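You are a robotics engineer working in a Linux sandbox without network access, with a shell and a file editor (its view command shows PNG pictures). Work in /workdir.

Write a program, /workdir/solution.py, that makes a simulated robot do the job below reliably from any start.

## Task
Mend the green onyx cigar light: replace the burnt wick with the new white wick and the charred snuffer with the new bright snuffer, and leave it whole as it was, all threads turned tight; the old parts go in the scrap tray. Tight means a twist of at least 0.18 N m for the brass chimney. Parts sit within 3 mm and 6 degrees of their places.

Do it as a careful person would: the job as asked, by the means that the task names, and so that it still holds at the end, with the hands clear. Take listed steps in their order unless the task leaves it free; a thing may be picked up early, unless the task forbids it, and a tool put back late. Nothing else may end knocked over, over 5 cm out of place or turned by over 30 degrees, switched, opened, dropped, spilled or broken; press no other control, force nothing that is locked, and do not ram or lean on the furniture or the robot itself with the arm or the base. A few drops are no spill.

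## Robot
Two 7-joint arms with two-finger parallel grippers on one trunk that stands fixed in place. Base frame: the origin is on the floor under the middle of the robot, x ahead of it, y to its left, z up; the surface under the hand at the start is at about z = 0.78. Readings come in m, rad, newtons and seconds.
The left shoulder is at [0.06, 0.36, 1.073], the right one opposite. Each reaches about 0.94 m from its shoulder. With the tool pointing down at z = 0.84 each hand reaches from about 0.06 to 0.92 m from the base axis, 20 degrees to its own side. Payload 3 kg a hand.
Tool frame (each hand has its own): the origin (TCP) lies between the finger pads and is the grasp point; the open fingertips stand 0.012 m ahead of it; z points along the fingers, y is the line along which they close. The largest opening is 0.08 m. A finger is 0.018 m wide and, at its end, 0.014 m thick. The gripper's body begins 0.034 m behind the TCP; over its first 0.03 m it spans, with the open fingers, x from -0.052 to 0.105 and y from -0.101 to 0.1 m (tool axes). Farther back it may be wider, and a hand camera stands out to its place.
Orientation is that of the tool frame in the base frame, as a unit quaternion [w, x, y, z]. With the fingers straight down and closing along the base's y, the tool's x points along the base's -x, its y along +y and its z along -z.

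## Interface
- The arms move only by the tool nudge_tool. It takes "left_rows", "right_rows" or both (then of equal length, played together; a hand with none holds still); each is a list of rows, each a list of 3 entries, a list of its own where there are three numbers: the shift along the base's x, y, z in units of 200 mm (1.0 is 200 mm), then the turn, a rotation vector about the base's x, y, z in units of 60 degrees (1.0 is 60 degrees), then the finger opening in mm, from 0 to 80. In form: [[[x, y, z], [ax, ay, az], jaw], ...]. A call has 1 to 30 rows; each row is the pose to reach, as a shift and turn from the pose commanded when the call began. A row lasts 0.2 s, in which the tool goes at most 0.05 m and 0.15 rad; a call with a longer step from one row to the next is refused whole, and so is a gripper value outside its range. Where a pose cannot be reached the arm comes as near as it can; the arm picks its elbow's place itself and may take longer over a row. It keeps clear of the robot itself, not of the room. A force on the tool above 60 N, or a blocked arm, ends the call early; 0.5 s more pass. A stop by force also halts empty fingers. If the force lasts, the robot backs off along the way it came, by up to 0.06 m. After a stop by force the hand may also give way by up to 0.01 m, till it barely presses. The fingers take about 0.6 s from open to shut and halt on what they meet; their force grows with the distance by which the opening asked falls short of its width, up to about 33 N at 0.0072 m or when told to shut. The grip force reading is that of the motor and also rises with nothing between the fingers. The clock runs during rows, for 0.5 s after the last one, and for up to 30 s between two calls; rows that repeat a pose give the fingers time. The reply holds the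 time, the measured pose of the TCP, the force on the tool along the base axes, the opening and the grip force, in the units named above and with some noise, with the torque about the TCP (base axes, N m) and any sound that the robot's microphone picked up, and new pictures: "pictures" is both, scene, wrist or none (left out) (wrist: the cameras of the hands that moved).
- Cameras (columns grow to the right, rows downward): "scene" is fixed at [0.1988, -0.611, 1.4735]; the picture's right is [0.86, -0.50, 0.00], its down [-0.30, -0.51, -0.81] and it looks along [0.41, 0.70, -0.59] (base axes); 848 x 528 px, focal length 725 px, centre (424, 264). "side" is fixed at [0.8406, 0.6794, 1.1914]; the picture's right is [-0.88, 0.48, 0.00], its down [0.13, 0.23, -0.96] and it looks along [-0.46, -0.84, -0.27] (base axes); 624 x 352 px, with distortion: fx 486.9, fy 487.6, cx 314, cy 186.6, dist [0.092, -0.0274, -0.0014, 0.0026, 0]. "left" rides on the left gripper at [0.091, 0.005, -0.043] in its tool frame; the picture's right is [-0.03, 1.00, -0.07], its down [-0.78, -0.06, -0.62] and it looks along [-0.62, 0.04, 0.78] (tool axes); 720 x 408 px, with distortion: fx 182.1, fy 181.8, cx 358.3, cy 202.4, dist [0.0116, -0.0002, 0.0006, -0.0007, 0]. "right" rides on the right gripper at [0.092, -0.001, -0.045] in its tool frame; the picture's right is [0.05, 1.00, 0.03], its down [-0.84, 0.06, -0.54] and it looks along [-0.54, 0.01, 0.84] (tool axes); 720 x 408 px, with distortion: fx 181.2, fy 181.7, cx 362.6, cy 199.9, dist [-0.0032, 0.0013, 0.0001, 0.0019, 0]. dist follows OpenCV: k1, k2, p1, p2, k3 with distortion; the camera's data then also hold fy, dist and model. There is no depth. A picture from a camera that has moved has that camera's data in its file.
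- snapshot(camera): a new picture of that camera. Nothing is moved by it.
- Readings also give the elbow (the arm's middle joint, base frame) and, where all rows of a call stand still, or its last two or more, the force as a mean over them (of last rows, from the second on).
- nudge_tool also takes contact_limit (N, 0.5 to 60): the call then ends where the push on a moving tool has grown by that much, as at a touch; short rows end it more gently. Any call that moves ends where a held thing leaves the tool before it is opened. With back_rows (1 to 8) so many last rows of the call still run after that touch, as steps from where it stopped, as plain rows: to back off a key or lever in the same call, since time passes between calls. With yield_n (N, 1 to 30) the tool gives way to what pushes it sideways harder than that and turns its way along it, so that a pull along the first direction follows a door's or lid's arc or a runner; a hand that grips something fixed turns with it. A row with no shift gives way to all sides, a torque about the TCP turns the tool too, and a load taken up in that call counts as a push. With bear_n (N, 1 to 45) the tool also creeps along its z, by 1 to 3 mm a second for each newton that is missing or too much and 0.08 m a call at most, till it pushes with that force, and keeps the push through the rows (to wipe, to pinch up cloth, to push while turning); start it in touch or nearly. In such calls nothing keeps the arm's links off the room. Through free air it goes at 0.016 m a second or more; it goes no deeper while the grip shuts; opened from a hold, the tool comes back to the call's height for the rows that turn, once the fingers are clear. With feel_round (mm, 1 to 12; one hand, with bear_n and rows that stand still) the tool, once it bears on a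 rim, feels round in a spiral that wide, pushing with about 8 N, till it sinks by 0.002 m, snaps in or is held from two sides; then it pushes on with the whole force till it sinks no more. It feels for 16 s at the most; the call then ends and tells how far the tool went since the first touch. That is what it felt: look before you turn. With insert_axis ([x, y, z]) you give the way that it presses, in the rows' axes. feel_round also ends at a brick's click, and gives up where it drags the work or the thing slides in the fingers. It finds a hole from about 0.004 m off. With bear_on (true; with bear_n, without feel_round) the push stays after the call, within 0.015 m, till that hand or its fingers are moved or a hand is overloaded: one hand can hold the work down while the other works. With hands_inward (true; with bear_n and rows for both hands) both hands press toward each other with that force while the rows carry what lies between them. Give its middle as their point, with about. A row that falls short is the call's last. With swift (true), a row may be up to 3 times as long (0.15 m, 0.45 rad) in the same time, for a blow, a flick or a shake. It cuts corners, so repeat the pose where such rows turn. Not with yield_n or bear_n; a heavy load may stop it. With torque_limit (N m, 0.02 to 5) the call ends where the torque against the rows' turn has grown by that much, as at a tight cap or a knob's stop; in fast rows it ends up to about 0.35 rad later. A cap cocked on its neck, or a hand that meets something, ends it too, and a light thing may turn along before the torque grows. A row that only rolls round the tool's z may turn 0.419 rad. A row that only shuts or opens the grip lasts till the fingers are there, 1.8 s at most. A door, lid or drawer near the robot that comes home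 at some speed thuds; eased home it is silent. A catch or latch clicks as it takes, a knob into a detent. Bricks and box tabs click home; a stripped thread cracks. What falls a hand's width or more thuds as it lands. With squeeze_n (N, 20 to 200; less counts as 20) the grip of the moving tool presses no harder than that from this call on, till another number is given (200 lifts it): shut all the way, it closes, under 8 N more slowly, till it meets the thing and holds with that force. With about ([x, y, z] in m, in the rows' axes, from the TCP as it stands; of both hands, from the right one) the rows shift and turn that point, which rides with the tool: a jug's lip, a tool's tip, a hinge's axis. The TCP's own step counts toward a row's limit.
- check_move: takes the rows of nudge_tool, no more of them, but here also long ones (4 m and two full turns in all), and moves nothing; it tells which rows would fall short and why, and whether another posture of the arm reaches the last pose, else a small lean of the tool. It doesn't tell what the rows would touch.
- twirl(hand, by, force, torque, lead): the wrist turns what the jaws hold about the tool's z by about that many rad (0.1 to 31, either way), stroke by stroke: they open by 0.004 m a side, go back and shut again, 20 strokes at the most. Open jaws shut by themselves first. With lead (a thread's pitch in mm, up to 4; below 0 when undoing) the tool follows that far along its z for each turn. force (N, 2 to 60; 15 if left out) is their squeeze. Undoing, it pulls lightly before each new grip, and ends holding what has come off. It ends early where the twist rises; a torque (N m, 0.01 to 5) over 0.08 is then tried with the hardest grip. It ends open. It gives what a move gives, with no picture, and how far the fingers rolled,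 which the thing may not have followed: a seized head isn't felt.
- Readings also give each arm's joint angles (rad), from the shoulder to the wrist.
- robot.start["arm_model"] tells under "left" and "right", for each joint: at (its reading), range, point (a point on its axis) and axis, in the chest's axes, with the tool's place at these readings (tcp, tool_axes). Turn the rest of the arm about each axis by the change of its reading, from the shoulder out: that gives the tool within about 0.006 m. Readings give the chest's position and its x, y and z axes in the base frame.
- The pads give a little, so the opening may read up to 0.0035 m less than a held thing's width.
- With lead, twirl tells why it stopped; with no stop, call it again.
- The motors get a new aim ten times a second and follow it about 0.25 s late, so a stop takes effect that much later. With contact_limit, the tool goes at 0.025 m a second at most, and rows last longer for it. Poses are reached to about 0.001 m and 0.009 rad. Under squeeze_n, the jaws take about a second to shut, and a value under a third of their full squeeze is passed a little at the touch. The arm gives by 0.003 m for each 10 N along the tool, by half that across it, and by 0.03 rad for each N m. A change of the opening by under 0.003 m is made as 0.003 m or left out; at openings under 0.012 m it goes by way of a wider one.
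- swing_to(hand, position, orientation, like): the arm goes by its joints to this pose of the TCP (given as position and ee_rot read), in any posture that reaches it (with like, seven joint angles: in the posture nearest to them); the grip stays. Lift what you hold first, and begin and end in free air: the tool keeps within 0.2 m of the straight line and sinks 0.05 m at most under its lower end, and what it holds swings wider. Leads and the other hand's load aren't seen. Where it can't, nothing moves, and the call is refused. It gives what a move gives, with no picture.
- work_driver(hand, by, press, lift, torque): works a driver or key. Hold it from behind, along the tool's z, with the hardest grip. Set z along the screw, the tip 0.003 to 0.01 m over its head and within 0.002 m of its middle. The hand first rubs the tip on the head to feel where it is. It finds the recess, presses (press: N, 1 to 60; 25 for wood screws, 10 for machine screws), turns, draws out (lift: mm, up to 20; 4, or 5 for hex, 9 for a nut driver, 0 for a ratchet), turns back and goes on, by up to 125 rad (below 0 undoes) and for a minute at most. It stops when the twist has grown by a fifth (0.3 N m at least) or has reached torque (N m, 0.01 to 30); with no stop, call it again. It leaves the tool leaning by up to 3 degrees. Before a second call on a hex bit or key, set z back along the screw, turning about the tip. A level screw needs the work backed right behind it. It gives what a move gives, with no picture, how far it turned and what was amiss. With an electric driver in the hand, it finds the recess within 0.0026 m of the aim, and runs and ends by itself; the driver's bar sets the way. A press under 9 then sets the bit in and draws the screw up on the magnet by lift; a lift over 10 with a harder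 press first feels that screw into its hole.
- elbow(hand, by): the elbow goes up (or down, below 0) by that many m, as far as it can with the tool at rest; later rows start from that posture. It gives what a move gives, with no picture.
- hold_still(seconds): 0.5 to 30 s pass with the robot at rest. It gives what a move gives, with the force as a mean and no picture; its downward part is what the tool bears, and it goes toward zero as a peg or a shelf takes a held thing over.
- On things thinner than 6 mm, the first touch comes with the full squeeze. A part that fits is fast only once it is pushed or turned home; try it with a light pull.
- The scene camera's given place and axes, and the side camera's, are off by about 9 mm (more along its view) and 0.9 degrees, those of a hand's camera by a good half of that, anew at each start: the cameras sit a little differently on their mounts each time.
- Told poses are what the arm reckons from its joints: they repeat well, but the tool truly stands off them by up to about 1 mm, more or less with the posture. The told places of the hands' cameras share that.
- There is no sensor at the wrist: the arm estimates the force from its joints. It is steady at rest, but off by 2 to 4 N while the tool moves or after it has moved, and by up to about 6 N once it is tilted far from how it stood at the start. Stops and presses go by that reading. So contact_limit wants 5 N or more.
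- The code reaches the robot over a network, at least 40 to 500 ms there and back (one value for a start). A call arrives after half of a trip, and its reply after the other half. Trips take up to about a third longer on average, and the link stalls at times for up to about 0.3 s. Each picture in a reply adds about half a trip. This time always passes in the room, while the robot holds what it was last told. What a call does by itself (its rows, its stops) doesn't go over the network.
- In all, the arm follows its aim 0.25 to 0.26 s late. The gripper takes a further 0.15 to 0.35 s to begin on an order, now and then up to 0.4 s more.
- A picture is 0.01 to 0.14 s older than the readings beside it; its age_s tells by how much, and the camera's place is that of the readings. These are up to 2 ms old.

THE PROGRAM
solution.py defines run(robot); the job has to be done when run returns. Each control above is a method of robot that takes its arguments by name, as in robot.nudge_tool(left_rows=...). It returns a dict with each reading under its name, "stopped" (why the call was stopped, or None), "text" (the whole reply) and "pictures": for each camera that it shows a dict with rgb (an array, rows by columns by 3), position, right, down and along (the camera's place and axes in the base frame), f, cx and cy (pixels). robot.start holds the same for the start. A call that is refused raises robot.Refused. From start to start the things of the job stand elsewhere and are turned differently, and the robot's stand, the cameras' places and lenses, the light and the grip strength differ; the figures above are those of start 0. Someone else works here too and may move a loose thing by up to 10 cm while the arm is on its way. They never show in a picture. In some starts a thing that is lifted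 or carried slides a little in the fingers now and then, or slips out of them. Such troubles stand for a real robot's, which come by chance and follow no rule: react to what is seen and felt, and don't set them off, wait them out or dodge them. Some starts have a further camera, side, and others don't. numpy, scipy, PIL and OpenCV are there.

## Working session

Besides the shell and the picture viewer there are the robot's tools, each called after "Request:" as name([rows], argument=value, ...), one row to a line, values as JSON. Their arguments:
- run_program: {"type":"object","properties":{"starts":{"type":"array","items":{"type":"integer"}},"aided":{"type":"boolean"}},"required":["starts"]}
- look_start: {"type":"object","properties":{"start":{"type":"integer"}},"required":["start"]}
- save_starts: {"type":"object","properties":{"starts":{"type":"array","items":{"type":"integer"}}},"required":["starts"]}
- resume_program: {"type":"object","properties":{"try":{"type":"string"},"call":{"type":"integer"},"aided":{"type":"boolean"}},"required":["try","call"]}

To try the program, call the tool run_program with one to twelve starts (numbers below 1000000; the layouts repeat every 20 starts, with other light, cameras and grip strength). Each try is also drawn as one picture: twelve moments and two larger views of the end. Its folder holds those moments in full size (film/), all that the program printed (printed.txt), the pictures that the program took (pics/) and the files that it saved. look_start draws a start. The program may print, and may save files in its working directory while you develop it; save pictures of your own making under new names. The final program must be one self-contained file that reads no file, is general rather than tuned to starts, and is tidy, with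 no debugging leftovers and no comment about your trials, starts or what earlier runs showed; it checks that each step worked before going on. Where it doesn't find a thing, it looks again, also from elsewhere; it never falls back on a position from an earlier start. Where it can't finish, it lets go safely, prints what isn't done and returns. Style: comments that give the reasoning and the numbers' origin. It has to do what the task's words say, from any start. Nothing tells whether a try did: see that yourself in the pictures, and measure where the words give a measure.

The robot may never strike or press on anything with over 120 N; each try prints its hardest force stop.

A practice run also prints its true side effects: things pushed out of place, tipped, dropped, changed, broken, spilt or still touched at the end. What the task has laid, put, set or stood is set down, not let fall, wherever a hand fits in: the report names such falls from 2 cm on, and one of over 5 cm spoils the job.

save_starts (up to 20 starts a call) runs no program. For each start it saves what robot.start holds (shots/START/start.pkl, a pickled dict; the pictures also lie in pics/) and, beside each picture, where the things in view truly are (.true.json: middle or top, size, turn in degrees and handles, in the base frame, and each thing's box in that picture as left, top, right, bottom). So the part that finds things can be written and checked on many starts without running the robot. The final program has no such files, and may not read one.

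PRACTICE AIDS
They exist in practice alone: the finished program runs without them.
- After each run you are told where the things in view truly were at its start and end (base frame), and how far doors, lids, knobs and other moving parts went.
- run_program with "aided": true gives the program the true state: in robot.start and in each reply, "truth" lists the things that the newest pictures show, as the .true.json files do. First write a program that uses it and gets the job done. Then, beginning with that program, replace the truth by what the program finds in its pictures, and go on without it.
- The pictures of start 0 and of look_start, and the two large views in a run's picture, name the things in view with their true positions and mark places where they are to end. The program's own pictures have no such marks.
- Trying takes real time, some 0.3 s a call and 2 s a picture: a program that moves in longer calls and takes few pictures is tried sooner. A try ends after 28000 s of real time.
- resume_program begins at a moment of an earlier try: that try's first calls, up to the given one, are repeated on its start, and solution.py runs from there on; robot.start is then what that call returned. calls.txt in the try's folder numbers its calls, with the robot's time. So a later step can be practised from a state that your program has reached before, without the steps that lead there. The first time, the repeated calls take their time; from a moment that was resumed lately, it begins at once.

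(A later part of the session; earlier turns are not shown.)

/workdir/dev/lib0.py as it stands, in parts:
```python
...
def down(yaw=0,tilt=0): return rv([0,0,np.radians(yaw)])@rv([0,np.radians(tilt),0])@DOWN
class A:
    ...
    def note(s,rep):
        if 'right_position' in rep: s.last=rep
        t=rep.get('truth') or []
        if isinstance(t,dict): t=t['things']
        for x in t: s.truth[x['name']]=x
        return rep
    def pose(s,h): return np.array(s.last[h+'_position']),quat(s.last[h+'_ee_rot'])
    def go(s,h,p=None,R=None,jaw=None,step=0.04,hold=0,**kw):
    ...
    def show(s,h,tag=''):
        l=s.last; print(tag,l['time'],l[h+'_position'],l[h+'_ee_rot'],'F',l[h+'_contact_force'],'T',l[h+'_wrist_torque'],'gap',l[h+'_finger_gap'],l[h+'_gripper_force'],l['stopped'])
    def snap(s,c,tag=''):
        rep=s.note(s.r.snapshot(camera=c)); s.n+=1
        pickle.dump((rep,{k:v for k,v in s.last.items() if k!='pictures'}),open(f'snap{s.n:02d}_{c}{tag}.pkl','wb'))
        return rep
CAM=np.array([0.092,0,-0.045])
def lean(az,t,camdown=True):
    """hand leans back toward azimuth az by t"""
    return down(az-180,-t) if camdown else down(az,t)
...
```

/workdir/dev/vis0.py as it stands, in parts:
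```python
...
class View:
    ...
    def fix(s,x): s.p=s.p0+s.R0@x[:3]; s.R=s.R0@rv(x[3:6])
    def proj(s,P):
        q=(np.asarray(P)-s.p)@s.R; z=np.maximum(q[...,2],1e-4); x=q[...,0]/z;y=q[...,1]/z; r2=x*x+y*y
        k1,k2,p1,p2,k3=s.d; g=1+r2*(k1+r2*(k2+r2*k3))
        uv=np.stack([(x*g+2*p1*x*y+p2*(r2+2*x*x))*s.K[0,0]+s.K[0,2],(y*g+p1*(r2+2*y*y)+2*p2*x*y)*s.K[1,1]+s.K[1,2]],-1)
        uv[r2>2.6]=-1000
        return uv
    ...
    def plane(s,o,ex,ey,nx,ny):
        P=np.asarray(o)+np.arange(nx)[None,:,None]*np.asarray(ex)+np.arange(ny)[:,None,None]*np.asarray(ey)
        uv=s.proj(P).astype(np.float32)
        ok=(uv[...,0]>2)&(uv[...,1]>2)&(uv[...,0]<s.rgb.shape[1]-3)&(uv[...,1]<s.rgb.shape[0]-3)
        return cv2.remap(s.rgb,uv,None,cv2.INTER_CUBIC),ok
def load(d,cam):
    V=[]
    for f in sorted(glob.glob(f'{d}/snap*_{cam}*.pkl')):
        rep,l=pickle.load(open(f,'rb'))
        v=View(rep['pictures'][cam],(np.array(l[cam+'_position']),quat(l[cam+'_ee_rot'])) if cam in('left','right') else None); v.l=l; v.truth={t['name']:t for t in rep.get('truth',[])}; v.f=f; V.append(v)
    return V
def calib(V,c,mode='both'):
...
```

Request:
run_program(starts=[11], aided=true)

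```text
start 11: the program ran to its end; ended at 67 s after 46 calls; force stops 1, the hardest at 73 N; side effects: dl tank was pushed out of place; picture: runs/005_start11/film.png
truly, at the start (base frame, m): white wick middle [0.624, -0.22, 0.831], turned 123.0 degrees; brass chimney middle [0.531, -0.028, 0.899], turned -86.0 degrees; bright snuffer middle [0.586, -0.168, 0.83], turned -20.0 degrees; charred snuffer middle [0.531, -0.028, 0.932], turned -86.0 degrees; scrap top [0.482, 0.095, 0.816], turned 105.0 degrees; cotton swab middle [0.639, -0.379, 0.88], turned 102.0 degrees; cotton swab middle [0.611, -0.401, 0.88], turned 102.0 degrees; cotton swab middle [0.673, -0.388, 0.88], turned 102.0 degrees; scrap tray middle [0.482, 0.095, 0.822], turned 105.0 degrees; small screwdriver middle [0.703, -0.373, 0.865], turned -58.0 degrees; onyx cigar light body middle [0.531, -0.028, 0.857], turned -86.0 degrees; wooden tool block middle [0.656, -0.383, 0.82], turned -78.0 degrees; toothbrush middle [0.725, -0.257, 0.809], turned 10.0 degrees; green job board middle [0.479, -0.032, 0.825], turned -86.0 degrees; yellow polishing cloth middle [0.718, 0.087, 0.801], its own corners [[0.609, 0.182, 0.801], [0.622, -0.015, 0.801], [0.82, -0.004, 0.801], [0.808, 0.193, 0.801]], 100% lying open; felt polishing block middle [0.824, -0.102, 0.813], turned -101.0 degrees
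truly, at the end (base frame, m): white wick middle [0.624, -0.22, 0.831], turned 123.0 degrees; steel wick collar middle [0.491, 0.089, 0.906], turned -84.0 degrees; brass chimney middle [0.491, 0.089, 0.91], turned -84.0 degrees; bright snuffer middle [0.59, -0.173, 0.83], turned -20.0 degrees; charred snuffer middle [0.49, 0.095, 0.942], turned -82.0 degrees; scrap top [0.487, 0.086, 0.816], turned 105.0 degrees; green job board middle [0.484, -0.037, 0.825], turned -86.0 degrees; onyx cigar light body middle [0.493, 0.083, 0.869], turned -84.0 degrees; scrap tray middle [0.487, 0.086, 0.821], turned 105.0 degrees; yellow polishing cloth middle [0.718, 0.087, 0.801], its own corners [[0.609, 0.182, 0.801], [0.622, -0.015, 0.801], [0.82, -0.004, 0.801], [0.808, 0.193, 0.801]], 100% lying open; toothbrush middle [0.725, -0.257, 0.809], turned 10.0 degrees; felt polishing block middle [0.824, -0.102, 0.813], turned -101.0 degrees; cotton swab middle [0.639, -0.379, 0.88], turned 102.0 degrees; cotton swab middle [0.611, -0.401, 0.88], turned 102.0 degrees; small screwdriver middle [0.703, -0.373, 0.865], turned -58.0 degrees; wooden tool block middle [0.656, -0.383, 0.82], turned -78.0 degrees
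truly, parts that move: swab tin lid turns from 0 (shut) to 102 (open) degrees: -0 at the start, -0 to -0 on the way, -0 at the end
9] None None
12 0.94 [-1.3, -2.69, -32.52] [-2.6, 5.3, 25.2] None None
13 0.9411 [-2.28, -2.49, -32.04] [-1.2, 3.8, 26.0] None None
14 0.9415 [-2.64, -1.9, -32.64] [-0.6, 3.4, 26.4] None None
15 0.9435 [-3.76, 1.38, -31.72] [1.4, 2.6, 26.4] None None
pulled [('brass chimney', [0.531, -0.028, 0.904], -86.0, 5), ('charred snuffer', [0.529, -0.026, 0.937], -85.0, 5), ('onyx cigar light body', [0.534, -0.031, 0.862], -86.0, 5)]
STOP stopped in row 3 (right hand): the force on the tool passed its limit at 73 N (the readings are from after the stop); the commanded pose is now the measured one
STOP stopped in row 2 (right hand): the force on the tool changed by as much as was asked; the commanded pose now lies on the row's line, as far along as the tool got
put 53.1 [0.4911, 0.0948, 0.9455] [-0.131, 0.723, -0.667, -0.125] F [-1.5, 0.0, -5.2] T [0.07, -0.17, 0.07] gap 0.0297 54.8 stopped in row 2 (right hand): the force on the tool changed by as much as was asked; the commanded pose now lies on the row's line, as far along as the tool got
above [('brass chimney', [0.491, 0.089, 0.91], -84.0, 10), ('charred snuffer', [0.49, 0.095, 0.942], -82.0, 10), ('onyx cigar light body', [0.493, 0.083, 0.869], -84.0, 10)]
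above [('brass chimney', [0.491, 0.089, 0.91], -84.0, 10), ('charred snuffer', [0.49, 0.095, 0.942], -82.0, 10), ('onyx cigar light body', [0.493, 0.083, 0.869], -84.0, 10)]
time: 66.1
left_position: [0.4678, 0.2883, 1.1007]
left_ee_rot: [0.175, 0.663, 0.71, -0.163]
left_contact_force: [1.3, 1.3, 1.7]
left_mean force: [1.26, 1.34, 1.74]
left_wrist_torque: [0.36, 0.28, 0.04]
left_finger_gap: 0.05
left_gripper_force: 0.0
left_joint angles: [-0.159, -0.454, 0.131, 2.489, 0.595, 1.162, -1.803]
left_elbow: [-0.002, 0.3389, 1.393]
right_position: [0.5308, -0.0283, 0.918]
right_ee_rot: [0.0, 0.73, -0.684, 0.001]
right_contact_force: [-0.7, 0.4, -0.4]
right_mean force: [-0.72, 0.45, -0.28]
right_wrist_torque: [-0.06, 0.2, 0.03]
right_finger_gap: 0.0
right_gripper_force: 42.2
right_joint angles: [-0.035, 0.361, 0.667, 2.108, -0.321, 0.77, -0.801]
right_elbow: [0.234, -0.315, 1.3459]
chest position: [-0.0001, 0.0001, 1.073]
chest axes: [[1.0, 0.0, 0.0], [0.0, 1.0, 0.0], [0.0, 0.0, 1.0]]
stops so far: 1, the hardest at 73 N
fingers rolled: 0.0
strokes: 0
stopped: the jaws are shut, and hold nothing
twirl [('brass chimney', [0.491, 0.089, 0.91], -84.0, 10), ('charred snuffer', [0.49, 0.095, 0.942], -82.0, 10), ('onyx cigar light body', [0.493, 0.083, 0.869], -84.0, 10)]
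```

```bash
cd /workdir; D=$(ls -d runs/* | tail -1); echo $D; cut -c1-330 $D/printed.txt | head -34; tail -3 $D/calls.txt
```

```text
runs/005_start11
STOP stopped in row 1 (left hand): the force on the tool changed by as much as was asked; the commanded pose now lies on the row's line, as far along as the tool got
touch 14.1 [0.4637, -0.0056, 0.8504] [0.175, 0.663, 0.709, -0.163] F [0.0, 0.9, 2.2] T [0.52, -0.14, -0.03] gap 0.05 0.1 stopped in row 1 (left hand): the force on the tool changed by as much as was asked; the commanded pose now lies on the row's line, as far along as the tool got
bear 16.1 [0.4644, -0.0075, 0.8493] [0.183, 0.662, 0.711, -0.153] F [-4.9, 10.2, 22.4] T [0.39, -0.44, 0.39] gap 0.0497 0.1 None
grip 21.4 [0.5312, -0.0277, 0.9367] [-0.114, 0.722, -0.67, -0.129] F [-2.5, -0.1, 1.4] T [0.01, 0.04, -0.1] gap 0.0295 55.0 None
grip [('brass chimney', [0.531, -0.028, 0.899], -85.0, 0), ('charred snuffer', [0.531, -0.028, 0.931], -85.0, 0), ('onyx cigar light body', [0.531, -0.028, 0.857], -85.0, 0)]
0 0.9367 [-3.1, 0.06, -0.95] [-4.0, 9.5, 22.2] None None
1 0.9367 [-3.37, 0.11, -3.97] [-4.1, 9.4, 22.3] None None
2 0.9367 [-3.33, -0.31, -7.48] [-4.1, 9.5, 22.3] None None
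3 0.9367 [-3.19, -0.88, -11.0] [-4.2, 9.6, 22.4] None None
4 0.9367 [-3.05, -1.44, -14.53] [-4.1, 9.6, 22.4] None None
5 0.9368 [-1.48, -2.37, -18.1] [-4.4, 9.7, 22.6] None None
6 0.9369 [-2.08, -2.61, -20.93] [-3.7, 9.1, 22.4] None None
7 0.9376 [-0.39, -4.23, -23.19] [-3.6, 8.8, 22.2] None None
8 0.9379 [-1.05, -3.97, -24.24] [-4.2, 7.7, 24.1] None None
9 0.9387 [-0.84, -3.46, -27.28] [-4.0, 6.4, 23.3] None None
10 0.9389 [-1.1, -3.38, -28.53] [-3.1, 6.0, 22.9] None None
11 0.9398 [-1.22, -2.7, -31.8] [-2.7, 5.4, 24.9] None None
12 0.94 [-1.3, -2.69, -32.52] [-2.6, 5.3, 25.2] None None
13 0.9411 [-2.28, -2.49, -32.04] [-1.2, 3.8, 26.0] None None
14 0.9415 [-2.64, -1.9, -32.64] [-0.6, 3.4, 26.4] None None
15 0.9435 [-3.76, 1.38, -31.72] [1.4, 2.6, 26.4] None None
pulled [('brass chimney', [0.531, -0.028, 0.904], -86.0, 5), ('charred snuffer', [0.529, -0.026, 0.937], -85.0, 5), ('onyx cigar light body', [0.534, -0.031, 0.862], -86.0, 5)]
STOP stopped in row 3 (right hand): the force on the tool passed its limit at 73 N (the readings are from after the stop); the commanded pose is now the measured one
STOP stopped in row 2 (right hand): the force on the tool changed by as much as was asked; the commanded pose now lies on the row's line, as far along as the tool got
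put 53.1 [0.4911, 0.0948, 0.9455] [-0.131, 0.723, -0.667, -0.125] F [-1.5, 0.0, -5.2] T [0.07, -0.17, 0.07] gap 0.0297 54.8 stopped in row 2 (right hand): the force on the tool changed by as much as was asked; the commanded pose now lies on the row's line, as far along as the tool got
above [('brass chimney', [0.491, 0.089, 0.91], -84.0, 10), ('charred snuffer', [0.49, 0.095, 0.942], -82.0, 10), ('onyx cigar light body', [0.493, 0.083, 0.869], -84.0, 10)]
above [('brass chimney', [0.491, 0.089, 0.91], -84.0, 10), ('charred snuffer', [0.49, 0.095, 0.942], -82.0, 10), ('onyx cigar light body', [0.493, 0.083, 0.869], -84.0, 10)]
time: 66.1
left_position: [0.4678, 0.2883, 1.1007]
left_ee_rot: [0.175, 0.663, 0.71, -0.163]
left_contact_force: [1.3, 1.3, 1.7]
left_mean force: [1.26, 1.34, 1.74]
left_wrist_torque: [0.36, 0.28, 0.04]
left_finger_gap: 0.05
44 62.1 s nudge_tool
45 66.1 s twirl
46 66.4 s snapshot
```

```bash
cd /workdir
cat > dev/head1.py <<'E'
Z=np.array([0,0,1.])
def brief(r): return ' | '.join(l for l in r['text'].split('\n') if not l.startswith(('left_','chest','right_j','right_el','right_ee')))
E
cat dev/lib0.py dev/head1.py > solution.py; cat >> solution.py <<'E'
def run(robot):
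    a=A(robot); h='right'; o='left'
    T=a.truth; b=T['onyx cigar light body']
    L=np.array(b['centre']); L[2]=b['foot_top_z'][0]; s=(T['charred snuffer']['foot_top_z'][1]-L[2])/.127; yaw=b['yaw']+90
    def tr(tag):
        a.snap(h); print(tag,[(n[:5],T[n]['centre'][2],T[n]['yaw'],T[n]['tilt']) for n in T if any(k in n for k in('burnt','chim','charred','onyx','collar'))])
    R=down(0)
    a.go(o,[.5,L[1]+.4,1.1])
    a.go(h,L+.2*Z,R,jaw=45)
    a.go(h,L+(.102*s+.012)*Z,R,hold=1); a.go(h,L+(.102*s+.012)*Z,R); tr('0')
    for i in range(10):
        r=a.note(robot.twirl(hand=h,by=-1.57,force=30,lead=-2)); print(brief(r)[-200:]); tr('twirl')
        if r['stopped']: break
    print(brief(r))
E
```

```text
(no output)
```

Request:
run_program(starts=[11], aided=true)

```text
start 11: the program ran to its end; ended at 182 s after 25 calls; force stops 0; side effects: the hand isn't clear of dl chimney; picture: runs/006_start11/film.png
truly, at the start (base frame, m): white wick middle [0.624, -0.22, 0.831], turned 123.0 degrees; brass chimney middle [0.531, -0.028, 0.899], turned -86.0 degrees; bright snuffer middle [0.586, -0.168, 0.83], turned -20.0 degrees; charred snuffer middle [0.531, -0.028, 0.932], turned -86.0 degrees; scrap top [0.482, 0.095, 0.816], turned 105.0 degrees; cotton swab middle [0.639, -0.379, 0.88], turned 102.0 degrees; cotton swab middle [0.611, -0.401, 0.88], turned 102.0 degrees; cotton swab middle [0.673, -0.388, 0.88], turned 102.0 degrees; scrap tray middle [0.482, 0.095, 0.822], turned 105.0 degrees; small screwdriver middle [0.703, -0.373, 0.865], turned -58.0 degrees; onyx cigar light body middle [0.531, -0.028, 0.857], turned -86.0 degrees; wooden tool block middle [0.656, -0.383, 0.82], turned -78.0 degrees; toothbrush middle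 [0.725, -0.257, 0.809], turned 10.0 degrees; green job board middle [0.479, -0.032, 0.825], turned -86.0 degrees; yellow polishing cloth middle [0.718, 0.087, 0.801], its own corners [[0.609, 0.182, 0.801], [0.622, -0.015, 0.801], [0.82, -0.004, 0.801], [0.808, 0.193, 0.801]], 100% lying open; felt polishing block middle [0.824, -0.102, 0.813], turned -101.0 degrees
truly, at the end (base frame, m): white wick middle [0.624, -0.22, 0.831], turned 123.0 degrees; brass chimney middle [0.53, -0.028, 0.903], turned 72.0 degrees; bright snuffer middle [0.586, -0.168, 0.83], turned -20.0 degrees; charred snuffer middle [0.53, -0.028, 0.935], turned 95.0 degrees; scrap top [0.482, 0.095, 0.816], turned 105.0 degrees; onyx cigar light body middle [0.53, -0.028, 0.857], turned -85.0 degrees; green job board middle [0.479, -0.032, 0.825], turned -86.0 degrees; scrap tray middle [0.482, 0.095, 0.822], turned 105.0 degrees; yellow polishing cloth middle [0.718, 0.087, 0.801], its own corners [[0.609, 0.182, 0.801], [0.622, -0.015, 0.801], [0.82, -0.004, 0.801], [0.808, 0.193, 0.801]], 100% lying open; toothbrush middle [0.725, -0.257, 0.809], turned 10.0 degrees; felt polishing block middle [0.824, -0.102, 0.813], turned -101.0 degrees; cotton swab middle [0.639, -0.379, 0.88], turned 102.0 degrees; cotton swab middle [0.611, -0.401, 0.88], turned 102.0 degrees; small screwdriver middle [0.703, -0.373, 0.865], turned -58.0 degrees; cotton swab middle [0.673, -0.388, 0.88], turned 102.0 degrees; wooden tool block middle [0.656, -0.383, 0.82], turned -78.0 degrees
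.16, 0.04] | right_finger_gap: 0.0461 | right_gripper_force: 0.1 | fingers rolled: -1.571 | strokes: 2
twirl [('brass', 0.9, 167.0, 0), ('charr', 0.933, -175.0, 0), ('onyx ', 0.857, -85.0, 0)]
act_force: [-0.3, 1.2, 0.0] | right_mean force: [-0.26, 1.2, -0.45] | right_wrist_torque: [-0.13, 0.1, 0.09] | right_finger_gap: 0.0469 | right_gripper_force: 0.2 | fingers rolled: -1.571 | strokes: 2
twirl [('brass', 0.9, -104.0, 0), ('charr', 0.933, -85.0, 0), ('onyx ', 0.857, -85.0, 0)]
ct_force: [-0.3, 0.7, 0.4] | right_mean force: [-0.17, 0.64, 0.32] | right_wrist_torque: [0.12, 0.07, -0.14] | right_finger_gap: 0.0461 | right_gripper_force: 0.0 | fingers rolled: -1.571 | strokes: 2
twirl [('brass', 0.901, -15.0, 0), ('charr', 0.933, 5.0, 0), ('onyx ', 0.857, -85.0, 0)]
tact_force: [0.0, 0.2, 0.3] | right_mean force: [-0.03, 0.19, 0.3] | right_wrist_torque: [-0.08, 0.27, 0.05] | right_finger_gap: 0.0469 | right_gripper_force: 0.1 | fingers rolled: -1.571 | strokes: 2
twirl [('brass', 0.901, 74.0, 0), ('charr', 0.934, 95.0, 0), ('onyx ', 0.857, -85.0, 0)]
orce: [-1.1, 1.0, -1.3] | right_mean force: [-0.98, 1.21, -1.33] | right_wrist_torque: [-0.01, -0.05, -0.15] | right_finger_gap: 0.0461 | right_gripper_force: 0.1 | fingers rolled: -1.571 | strokes: 2
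twirl [('brass', 0.901, 164.0, 0), ('charr', 0.934, -175.0, 0), ('onyx ', 0.857, -85.0, 0)]
ontact_force: [0.1, 0.5, 0.2] | right_mean force: [-0.03, 0.5, 0.17] | right_wrist_torque: [0.1, 0.01, 0.01] | right_finger_gap: 0.0469 | right_gripper_force: 0.1 | fingers rolled: -1.571 | strokes: 2
twirl [('brass', 0.902, -107.0, 0), ('charr', 0.935, -85.0, 0), ('onyx ', 0.857, -85.0, 0)]
t_force: [-1.4, 0.6, 0.2] | right_mean force: [-1.37, 0.64, 0.11] | right_wrist_torque: [0.07, -0.12, -0.01] | right_finger_gap: 0.0461 | right_gripper_force: 0.1 | fingers rolled: -1.571 | strokes: 2
twirl [('brass', 0.902, -18.0, 0), ('charr', 0.935, 5.0, 0), ('onyx ', 0.857, -85.0, 0)]
ct_force: [0.2, -0.4, -0.3] | right_mean force: [0.1, -0.39, -0.35] | right_wrist_torque: [0.17, 0.04, 0.18] | right_finger_gap: 0.0469 | right_gripper_force: 0.1 | fingers rolled: -1.571 | strokes: 2
twirl [('brass', 0.903, 72.0, 0), ('charr', 0.935, 95.0, 0), ('onyx ', 0.857, -85.0, 0)]
time: 181.4 | right_position: [0.5302, -0.0277, 0.9378] | right_contact_force: [0.2, -0.4, -0.3] | right_mean force: [0.1, -0.39, -0.35] | right_wrist_torque: [0.17, 0.04, 0.18] | right_finger_gap: 0.0469 | right_gripper_force: 0.1 | fingers rolled: -1.571 | strokes: 2
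```

```bash
cd /workdir; cat dev/lib0.py dev/head1.py > solution.py; cat >> solution.py <<'E'
def run(robot):
    a=A(robot); h='right'; o='left'; a.snap(h)
    T=a.truth; b=T['onyx cigar light body']
    L=np.array(b['centre']); L[2]=b['foot_top_z'][0]; s=1.0875; yaw=b['yaw']+90
    def tr(tag):
        a.snap(h); print(tag,[(n[:5],T[n]['centre'][2],T[n]['yaw'],T[n]['tilt']) for n in T if any(k in n for k in('burnt','chim','charred','onyx','collar'))])
    r=a.note(robot.twirl(hand=h,by=-12,force=30,lead=-1.6)); print(brief(r)); tr('twirl')
    a.jaw[h]=0
    p,R=a.pose(h)
    a.go(h,p+.045*Z,step=.005,hold=2); a.show(h); tr('up')
    # left camera looks from the side
    R=lean(120,55)
    a.go(o,L+[-.1,.3,.25],R,jaw=80)
    for c in ([-.075,.13,.085],[-.065,.11,.06]):
        a.go(o,L+c-R@CAM,R); a.snap(o)
    a.go(h,p+[0,-.2,.15])
    for c,R in (([-.04,.07,.08],R),([-.035,.06,.11],lean(120,35)),([-.02,.035,.14],lean(120,0)),([-.07,0,.10],lean(180,45)),([-.07,0,.075],lean(180,55))):
        a.go(o,L+c-R@CAM,R); a.snap(o)
    print([T[n] for n in T if any(k in n for k in('burnt','collar'))])
E
```

```text
(no output)
```

Request:
resume_program(try="runs/006_start11", call=24, aided=true)

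```text
start 11: the program ran to its end; ended at 237 s after 21 calls; force stops 0; side effects: dl charred is still touched; picture: runs/007_start11/film.png
truly, at the start (base frame, m): white wick middle [0.624, -0.22, 0.831], turned 123.0 degrees; brass chimney middle [0.531, -0.028, 0.899], turned -86.0 degrees; bright snuffer middle [0.586, -0.168, 0.83], turned -20.0 degrees; charred snuffer middle [0.531, -0.028, 0.932], turned -86.0 degrees; scrap top [0.482, 0.095, 0.816], turned 105.0 degrees; cotton swab middle [0.639, -0.379, 0.88], turned 102.0 degrees; cotton swab middle [0.611, -0.401, 0.88], turned 102.0 degrees; cotton swab middle [0.673, -0.388, 0.88], turned 102.0 degrees; scrap tray middle [0.482, 0.095, 0.822], turned 105.0 degrees; small screwdriver middle [0.703, -0.373, 0.865], turned -58.0 degrees; onyx cigar light body middle [0.531, -0.028, 0.857], turned -86.0 degrees; wooden tool block middle [0.656, -0.383, 0.82], turned -78.0 degrees; toothbrush middle [0.725, -0.257, 0.809], turned 10.0 degrees; green job board middle [0.479, -0.032, 0.825], turned -86.0 degrees; yellow polishing cloth middle [0.718, 0.087, 0.801], its own corners [[0.609, 0.182, 0.801], [0.622, -0.015, 0.801], [0.82, -0.004, 0.801], [0.808, 0.193, 0.801]], 100% lying open; felt polishing block middle [0.824, -0.102, 0.813], turned -101.0 degrees
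truly, at the end (base frame, m): white wick middle [0.624, -0.22, 0.831], turned 123.0 degrees; steel wick collar middle [0.53, -0.028, 0.895], turned -73.0 degrees; brass chimney middle [0.529, -0.228, 1.06], turned 91.0 degrees; bright snuffer middle [0.586, -0.168, 0.83], turned -20.0 degrees; burnt wick middle [0.53, -0.028, 0.881], turned -85.0 degrees; charred snuffer middle [0.529, -0.228, 1.093], turned 115.0 degrees; scrap top [0.482, 0.095, 0.816], turned 105.0 degrees; onyx cigar light body middle [0.53, -0.028, 0.857], turned -85.0 degrees; green job board middle [0.479, -0.032, 0.825], turned -86.0 degrees; scrap tray middle [0.482, 0.095, 0.822], turned 105.0 degrees; yellow polishing cloth middle [0.718, 0.087, 0.801], its own corners [[0.609, 0.182, 0.801], [0.622, -0.015, 0.801], [0.82, -0.004, 0.801], [0.808, 0.193, 0.801]], 100% lying open; cotton swab middle [0.639, -0.379, 0.88], turned 102.0 degrees; cotton swab middle [0.611, -0.401, 0.88], turned 102.0 degrees; cotton swab middle [0.673, -0.388, 0.88], turned 102.0 degrees; toothbrush middle [0.725, -0.257, 0.809], turned 10.0 degrees; small screwdriver middle [0.703, -0.373, 0.865], turned -58.0 degrees
time: 215.3 | right_position: [0.5294, -0.0283, 0.9448] | right_contact_force: [-1.0, 0.1, -2.3] | right_wrist_torque: [-0.08, -0.03, 0.02] | right_finger_gap: 0.03 | right_gripper_force: 26.6 | fingers rolled: -6.632 | strokes: 3 | stopped: it has come off its thread and is still held
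twirl [('brass', 0.91, 91.0, 0), ('charr', 0.942, 115.0, 0), ('onyx ', 0.857, -85.0, 0)]
 218.8 [0.5294, -0.0279, 0.9896] [0.006, 0.768, 0.64, 0.003] F [-0.3, -0.2, -1.5] T [0.16, -0.03, -0.03] gap 0.0295 53.2 None
up [('brass', 0.955, 91.0, 0), ('charr', 0.987, 115.0, 0), ('onyx ', 0.857, -85.0, 0), ('steel', 0.895, -73.0, 0), ('burnt', 0.881, -85.0, 0)]
[{'name': 'steel wick collar', 'centre': [0.53, -0.028, 0.895], 'size': [0.02, 0.02, 0.014], 'yaw': -73.0, 'tilt': 0, 'foot_top_z': [0.888, 0.902]}, {'name': 'burnt wick', 'centre': [0.53, -0.028, 0.881], 'size': [0.017, 0.017, 0.062], 'yaw': -85.0, 'tilt': 0, 'foot_top_z': [0.849, 0.912]}]
```

```bash
cd /workdir; cat > /tmp/a.py <<'E'
import sys; sys.path.insert(0,'dev')
from vis0 import *
V=load('runs/007_start11','left'); c=np.array([.530,-.028,.812])
x=calib(V,c,'both')
for v in V: v.fix(x)
out=[]
for v in [V[i] for i in (1,2,3,4,6)]:
    d=c-v.p; d[2]=0; d/=np.linalg.norm(d); e=np.array([d[1],-d[0],0])
    im,_=v.plane(c-e*.025+[0,0,.135],e*.000125,[0,0,-.000125],400,680)
    for z in range(55,135,5):
        y=int((135-z)*8); cv2.line(im,(0,y),(40,y),(255,0,0),1); cv2.line(im,(195,y),(205,y),(255,0,0),1); cv2.putText(im,str(z),(0,y-2),0,.4,(255,0,0))
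    for r in range(-25,25,5): cv2.line(im,(200+r*8,0),(200+r*8,20),(255,0,255),1)
    if v is V[4]:
        u=v.proj([c+[0,0,.08]])[0]; im=cv2.resize(cv2.getRectSubPix(v.rgb,(100,170),tuple(u))[::-1,::-1],None,fx=4,fy=4,interpolation=cv2.INTER_CUBIC)
    out.append(im); print(v.p-c)
cv2.imwrite('v/a.jpg',np.hstack(out)[...,::-1])
E
python3 /tmp/a.py
```

```text
both 7716 6732 [ 0.68 -0.59 -9.23] [ 0.57 -0.09  0.01] med 0.00071
[-0.06458803  0.11803738  0.05850291]
[-0.03801256  0.07827843  0.07884761]
[-0.03695603  0.07235926  0.10144695]
[-0.03726501  0.07325499  0.10094778]
[-0.04641432  0.07307748  0.0993107 ]
```

View /workdir/v/a.jpg

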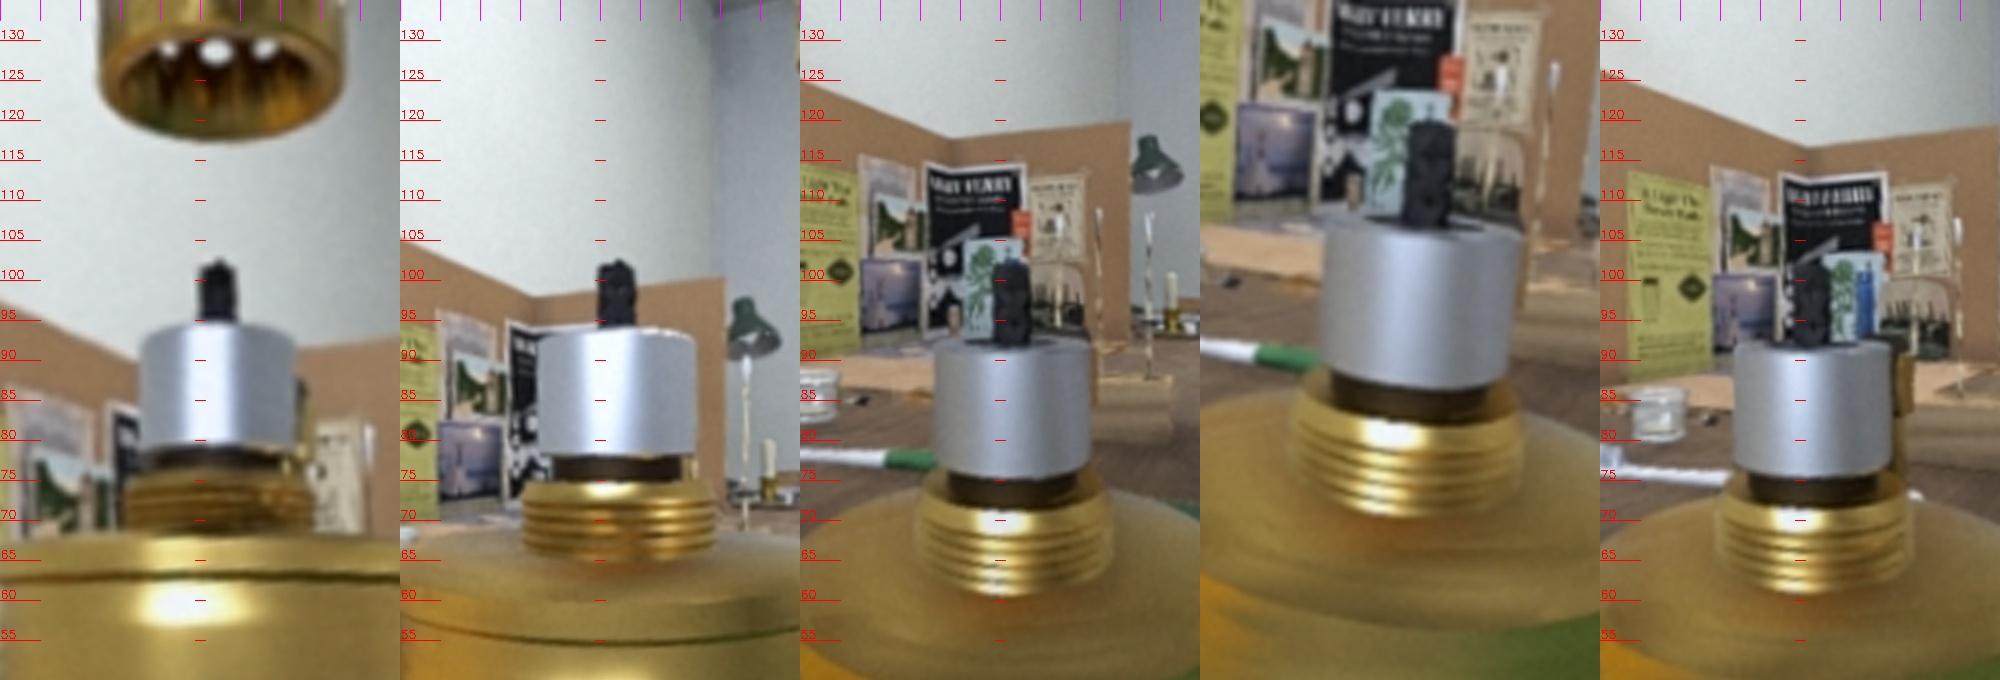

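```bash
cd /workdir; sed -n 22,32p runs/007_start11/calls.txt; cat dev/lib0.py dev/head1.py > solution.py; cat >> solution.py <<'E'
def run(robot):
    a=A(robot); h='right'; o='left'; a.snap(h)
    T=a.truth; b=T['onyx cigar light body']
    L=np.array(b['centre']); L[2]=b['foot_top_z'][0]; s=1.0875; yaw=b['yaw']+90
    def tr(tag):
        a.snap(o); print(tag,[(n[:5],T[n]['centre'],T[n]['yaw'],T[n]['tilt']) for n in T if any(k in n for k in('chim','charred'))], np.linalg.norm(np.subtract(T['brass chimney']['centre'],T['charred snuffer']['centre'])).round(4))
    a.jaw[h]=0
    a.go(h,L+[-.05,0,.25],lean(-90,45),hold=2); a.show(h)
    p,R=a.pose(h); z=R[:,2]
    Ro=lean(90,45); q=p+z*.04
    a.go(o,q-Ro[:,2]*.15+[0,.15,0],Ro,jaw=45)
    r=a.go(o,q-Ro[:,2]*.05,Ro); a.go(o,q,Ro,hold=1); a.go(o,q,Ro); a.show(o); tr('pre'); a.go(o,jaw=0); a.show(o); tr('grip'); a.snap('scene')
    for i in range(18):
        r=a.note(robot.nudge_tool(right_rows=[[list(-z*.0075),[0,0,0],0]]*3)); print(i,((np.array(r['right_position'])-r['left_position'])@z).round(4),(np.array(r['right_mean force'])@z).round(1),r['right_finger_gap'],r.get('sound'),r['stopped'])
        if r['stopped']: break
    print(brief(r)); tr('pulled')
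E
```

```text
22 165.5 s twirl
23 165.8 s snapshot
24 181.4 s twirl
25 181.7 s snapshot
26 215.3 s twirl
27 215.5 s snapshot
28 218.8 s nudge_tool
29 219.1 s snapshot
30 221.9 s nudge_tool
31 224.3 s nudge_tool
32 224.6 s snapshot
```

Request:
resume_program(try="runs/007_start11", call=28, aided=true)

```text
start 11: the program ran to its end; ended at 260 s after 29 calls; force stops 0; side effects: dl chimney is still touched; dl charred is still touched; picture: runs/008_start11/film.png
truly, at the start (base frame, m): white wick middle [0.624, -0.22, 0.831], turned 123.0 degrees; brass chimney middle [0.531, -0.028, 0.899], turned -86.0 degrees; bright snuffer middle [0.586, -0.168, 0.83], turned -20.0 degrees; charred snuffer middle [0.531, -0.028, 0.932], turned -86.0 degrees; scrap top [0.482, 0.095, 0.816], turned 105.0 degrees; cotton swab middle [0.639, -0.379, 0.88], turned 102.0 degrees; cotton swab middle [0.611, -0.401, 0.88], turned 102.0 degrees; cotton swab middle [0.673, -0.388, 0.88], turned 102.0 degrees; scrap tray middle [0.482, 0.095, 0.822], turned 105.0 degrees; small screwdriver middle [0.703, -0.373, 0.865], turned -58.0 degrees; onyx cigar light body middle [0.531, -0.028, 0.857], turned -86.0 degrees; wooden tool block middle [0.656, -0.383, 0.82], turned -78.0 degrees; toothbrush middle [0.725, -0.257, 0.809], turned 10.0 degrees; green job board middle [0.479, -0.032, 0.825], turned -86.0 degrees; yellow polishing cloth middle [0.718, 0.087, 0.801], its own corners [[0.609, 0.182, 0.801], [0.622, -0.015, 0.801], [0.82, -0.004, 0.801], [0.808, 0.193, 0.801]], 100% lying open; felt polishing block middle [0.824, -0.102, 0.813], turned -101.0 degrees
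truly, at the end (base frame, m): white wick middle [0.624, -0.22, 0.831], turned 123.0 degrees; steel wick collar middle [0.53, -0.028, 0.895], turned -73.0 degrees; brass chimney middle [0.478, -0.014, 1.048], turned -74.0 degrees; bright snuffer middle [0.586, -0.168, 0.83], turned -20.0 degrees; burnt wick middle [0.53, -0.028, 0.881], turned -85.0 degrees; charred snuffer middle [0.477, -0.037, 1.071], turned -46.0 degrees; scrap top [0.482, 0.095, 0.816], turned 105.0 degrees; onyx cigar light body middle [0.53, -0.028, 0.857], turned -85.0 degrees; green job board middle [0.479, -0.032, 0.825], turned -86.0 degrees; scrap tray middle [0.482, 0.095, 0.822], turned 105.0 degrees; yellow polishing cloth middle [0.718, 0.087, 0.801], its own corners [[0.609, 0.182, 0.801], [0.622, -0.015, 0.801], [0.82, -0.004, 0.801], [0.808, 0.193, 0.801]], 100% lying open; cotton swab middle [0.639, -0.379, 0.88], turned 102.0 degrees; toothbrush middle [0.725, -0.257, 0.809], turned 10.0 degrees; felt polishing block middle [0.824, -0.102, 0.813], turned -101.0 degrees; cotton swab middle [0.611, -0.401, 0.88], turned 102.0 degrees; cotton swab middle [0.673, -0.388, 0.88], turned 102.0 degrees
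 224.7 [0.481, -0.028, 1.0619] [-0.271, 0.656, -0.651, -0.27] F [0.4, -2.1, -2.0] T [0.27, 0.1, 0.14] gap 0.0295 53.1 None
 232.4 [0.4808, -0.0007, 1.0334] [0.271, 0.652, 0.654, -0.27] F [1.4, 1.1, 2.4] T [0.35, 0.05, -0.13] gap 0.0449 0.1 None
pre [('brass', [0.48, -0.003, 1.037], -74.0, 45), ('charr', [0.48, -0.026, 1.06], -45.0, 45)] 0.0325
 234.6 [0.4803, -0.0009, 1.0334] [0.271, 0.653, 0.653, -0.271] F [-1.7, 1.6, 2.3] T [0.15, 0.23, -0.22] gap 0.0295 55.2 None
grip [('brass', [0.482, -0.004, 1.037], -74.0, 45), ('charr', [0.481, -0.027, 1.061], -45.0, 45)] 0.0333
0 -0.04 3.2 0.0295 None None
1 -0.0402 4.8 0.0295 None None
2 -0.04 7.5 0.0295 None None
3 -0.0397 9.4 0.0295 None None
4 -0.0397 11.2 0.0295 None None
5 -0.0398 14.1 0.0295 None None
6 -0.04 14.9 0.0295 None None
7 -0.0399 16.4 0.0295 None None
8 -0.0398 17.5 0.0295 None None
9 -0.0399 20.4 0.0295 None None
10 -0.0399 22.0 0.0295 None None
11 -0.04 23.7 0.0295 None None
12 -0.0402 25.5 0.0295 None None
13 -0.04 27.5 0.0295 None None
14 -0.04 28.8 0.0295 None None
15 -0.0401 31.0 0.0295 None None
16 -0.0402 31.9 0.0295 None None
17 -0.0403 33.5 0.0295 None None
time: 259.9 | right_position: [0.4775, -0.038, 1.0732] | right_contact_force: [6.7, 21.7, -25.6] | right_mean force: [6.7, 21.62, -25.8] | right_wrist_torque: [0.16, 0.06, -0.14] | right_finger_gap: 0.0295 | right_gripper_force: 53.6 | right joints allow a turn about the tool's z of: [4.014, -1.745]
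pulled [('brass', [0.478, -0.014, 1.048], -74.0, 44), ('charr', [0.477, -0.037, 1.071], -46.0, 44)] 0.0325
```

```bash
cd /workdir; sed -n 29,42p runs/008_start11/calls.txt; cat dev/lib0.py dev/head1.py > solution.py; cat >> solution.py <<'E'
def run(robot):
    a=A(robot); h='right'; o='left'; a.snap(h)
    T=a.truth
    def tr(tag):
        a.snap(o); print(tag,[(n[:5],T[n]['centre'],T[n]['yaw'],T[n]['tilt']) for n in T if any(k in n for k in('chim','charred'))], np.linalg.norm(np.subtract(T['brass chimney']['centre'],T['charred snuffer']['centre'])).round(4))
    a.jaw[h]=0; p,R=a.pose(h); z=R[:,2]
    for i in range(10):
        r=a.note(robot.nudge_tool(right_rows=[[[0,0,0],list(-z*.08),0]]*3)); print(i,(np.array(r['right_wrist_torque'])@z).round(2),(np.array(r['right_mean force'])@z).round(1),r.get('sound'),r['stopped'])
    tr('a')
    for i in range(4):
        r=a.note(robot.twirl(hand=h,by=-6,force=30,lead=-1.6)); print(brief(r)); tr('twirl')
        if r['stopped']: break
E
```

```text
29 219.1 s snapshot
30 224.7 s nudge_tool
31 228.1 s nudge_tool
32 230.1 s nudge_tool
33 231.4 s nudge_tool
34 232.4 s nudge_tool
35 232.6 s snapshot
36 234.6 s nudge_tool
37 234.9 s snapshot
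38 235.2 s snapshot
39 236.7 s nudge_tool
40 238.1 s nudge_tool
41 239.5 s nudge_tool
42 240.8 s nudge_tool
```

Request:
resume_program(try="runs/008_start11", call=38, aided=true)

```text
start 11: the program ran to its end; ended at 428 s after 20 calls; force stops 0; side effects: dl chimney is still touched; picture: runs/009_start11/film.png
truly, at the start (base frame, m): white wick middle [0.624, -0.22, 0.831], turned 123.0 degrees; brass chimney middle [0.531, -0.028, 0.899], turned -86.0 degrees; bright snuffer middle [0.586, -0.168, 0.83], turned -20.0 degrees; charred snuffer middle [0.531, -0.028, 0.932], turned -86.0 degrees; scrap top [0.482, 0.095, 0.816], turned 105.0 degrees; cotton swab middle [0.639, -0.379, 0.88], turned 102.0 degrees; cotton swab middle [0.611, -0.401, 0.88], turned 102.0 degrees; cotton swab middle [0.673, -0.388, 0.88], turned 102.0 degrees; scrap tray middle [0.482, 0.095, 0.822], turned 105.0 degrees; small screwdriver middle [0.703, -0.373, 0.865], turned -58.0 degrees; onyx cigar light body middle [0.531, -0.028, 0.857], turned -86.0 degrees; wooden tool block middle [0.656, -0.383, 0.82], turned -78.0 degrees; toothbrush middle [0.725, -0.257, 0.809], turned 10.0 degrees; green job board middle [0.479, -0.032, 0.825], turned -86.0 degrees; yellow polishing cloth middle [0.718, 0.087, 0.801], its own corners [[0.609, 0.182, 0.801], [0.622, -0.015, 0.801], [0.82, -0.004, 0.801], [0.808, 0.193, 0.801]], 100% lying open; felt polishing block middle [0.824, -0.102, 0.813], turned -101.0 degrees
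truly, at the end (base frame, m): white wick middle [0.624, -0.22, 0.831], turned 123.0 degrees; steel wick collar middle [0.53, -0.028, 0.895], turned -73.0 degrees; brass chimney middle [0.481, -0.006, 1.039], turned -49.0 degrees; bright snuffer middle [0.586, -0.168, 0.83], turned -20.0 degrees; burnt wick middle [0.53, -0.028, 0.881], turned -85.0 degrees; charred snuffer middle [0.481, -0.029, 1.062], turned 11.0 degrees; scrap top [0.482, 0.095, 0.816], turned 105.0 degrees; onyx cigar light body middle [0.53, -0.028, 0.857], turned -85.0 degrees; green job board middle [0.479, -0.032, 0.825], turned -86.0 degrees; scrap tray middle [0.482, 0.095, 0.822], turned 105.0 degrees; yellow polishing cloth middle [0.718, 0.087, 0.801], its own corners [[0.609, 0.182, 0.801], [0.622, -0.015, 0.801], [0.82, -0.004, 0.801], [0.808, 0.193, 0.801]], 100% lying open; toothbrush middle [0.725, -0.257, 0.809], turned 10.0 degrees; cotton swab middle [0.639, -0.379, 0.88], turned 102.0 degrees; felt polishing block middle [0.824, -0.102, 0.813], turned -101.0 degrees; cotton swab middle [0.611, -0.401, 0.88], turned 102.0 degrees; cotton swab middle [0.673, -0.388, 0.88], turned 102.0 degrees
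0 -0.02 1.2 None None
1 -0.01 1.5 None None
2 0.03 0.7 None None
3 0.13 1.3 None None
4 0.09 0.2 None None
5 -0.01 1.8 None None
6 0.04 1.3 None None
7 0.21 0.2 None None
8 0.04 -0.9 None None
9 0.08 1.3 None None
a [('brass', [0.482, -0.003, 1.037], -70.0, 45), ('charr', [0.481, -0.026, 1.06], -6.0, 45)] 0.0325
time: 292.8 | right_position: [0.4821, -0.0289, 1.063] | right_contact_force: [1.1, 0.8, -0.3] | right_mean force: [1.11, 0.81, -0.37] | right_wrist_torque: [-0.01, 0.2, 0.23] | right_finger_gap: 0.0458 | right_gripper_force: 0.1 | fingers rolled: -6.004 | strokes: 4
twirl [('brass', [0.482, -0.004, 1.037], -66.0, 44), ('charr', [0.482, -0.027, 1.061], 87.0, 44)] 0.0332
time: 338.1 | right_position: [0.4818, -0.0298, 1.0653] | right_contact_force: [-1.0, -0.6, -0.8] | right_mean force: [-1.0, -0.82, -0.65] | right_wrist_torque: [0.15, -0.07, 0.03] | right_finger_gap: 0.0466 | right_gripper_force: 0.0 | fingers rolled: -6.004 | strokes: 4
twirl [('brass', [0.482, -0.005, 1.038], -49.0, 45), ('charr', [0.482, -0.028, 1.061], -165.0, 45)] 0.0325
time: 383.0 | right_position: [0.4818, -0.0304, 1.0668] | right_contact_force: [1.0, -0.8, -0.3] | right_mean force: [1.01, -0.84, -0.42] | right_wrist_torque: [0.11, 0.23, 0.11] | right_finger_gap: 0.0466 | right_gripper_force: 0.0 | fingers rolled: -6.004 | strokes: 4
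twirl [('brass', [0.482, -0.005, 1.038], -50.0, 45), ('charr', [0.482, -0.028, 1.062], -66.0, 45)] 0.0332
time: 427.5 | right_position: [0.4819, -0.0331, 1.0665] | right_contact_force: [-0.5, 0.4, -0.7] | right_mean force: [-0.49, 0.41, -0.83] | right_wrist_torque: [0.01, 0.25, 0.08] | right_finger_gap: 0.0455 | right_gripper_force: 0.1 | fingers rolled: -6.004 | strokes: 4
twirl [('brass', [0.481, -0.006, 1.039], -49.0, 45), ('charr', [0.481, -0.029, 1.062], 11.0, 45)] 0.0325
```

```bash
cd /workdir; cat dev/lib0.py dev/head1.py > solution.py; cat >> solution.py <<'E'
def run(robot):
    a=A(robot); h='right'; o='left'; a.snap(h)
    T=a.truth
    def tr(tag):
        a.snap(o); print(tag,[(n[:5],T[n]['centre'],T[n]['yaw'],T[n]['tilt']) for n in T if any(k in n for k in('chim','charred'))], np.linalg.norm(np.subtract(T['brass chimney']['centre'],T['charred snuffer']['centre'])).round(4))
    a.jaw[h]=0; p,R=a.pose(h); z=R[:,2]
    def step(d):
        r=a.note(robot.nudge_tool(right_rows=[[list(-z*d/.2),[0,0,0],0]]*3)); g=((np.array(r['right_position'])-r['left_position'])@z); print(g.round(4),(np.array(r['right_contact_force'])@z).round(1),r['right_finger_gap'],[v for k,v in r.items() if 'sound' in k or 'heard' in k],r['stopped']); return r,g
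    for i in range(20):
        r,g=step(.0015)
        if r['stopped'] or g<-.048: break
    print(brief(r)); tr('pulled')
    if g<-.046:
        for i in range(50):
            r,g=step(-.002)
            if r['stopped'] or np.array(r['right_contact_force'])@z<-48: break
        print(brief(r)); tr('pushed')
E
```

```text
(no output)
```

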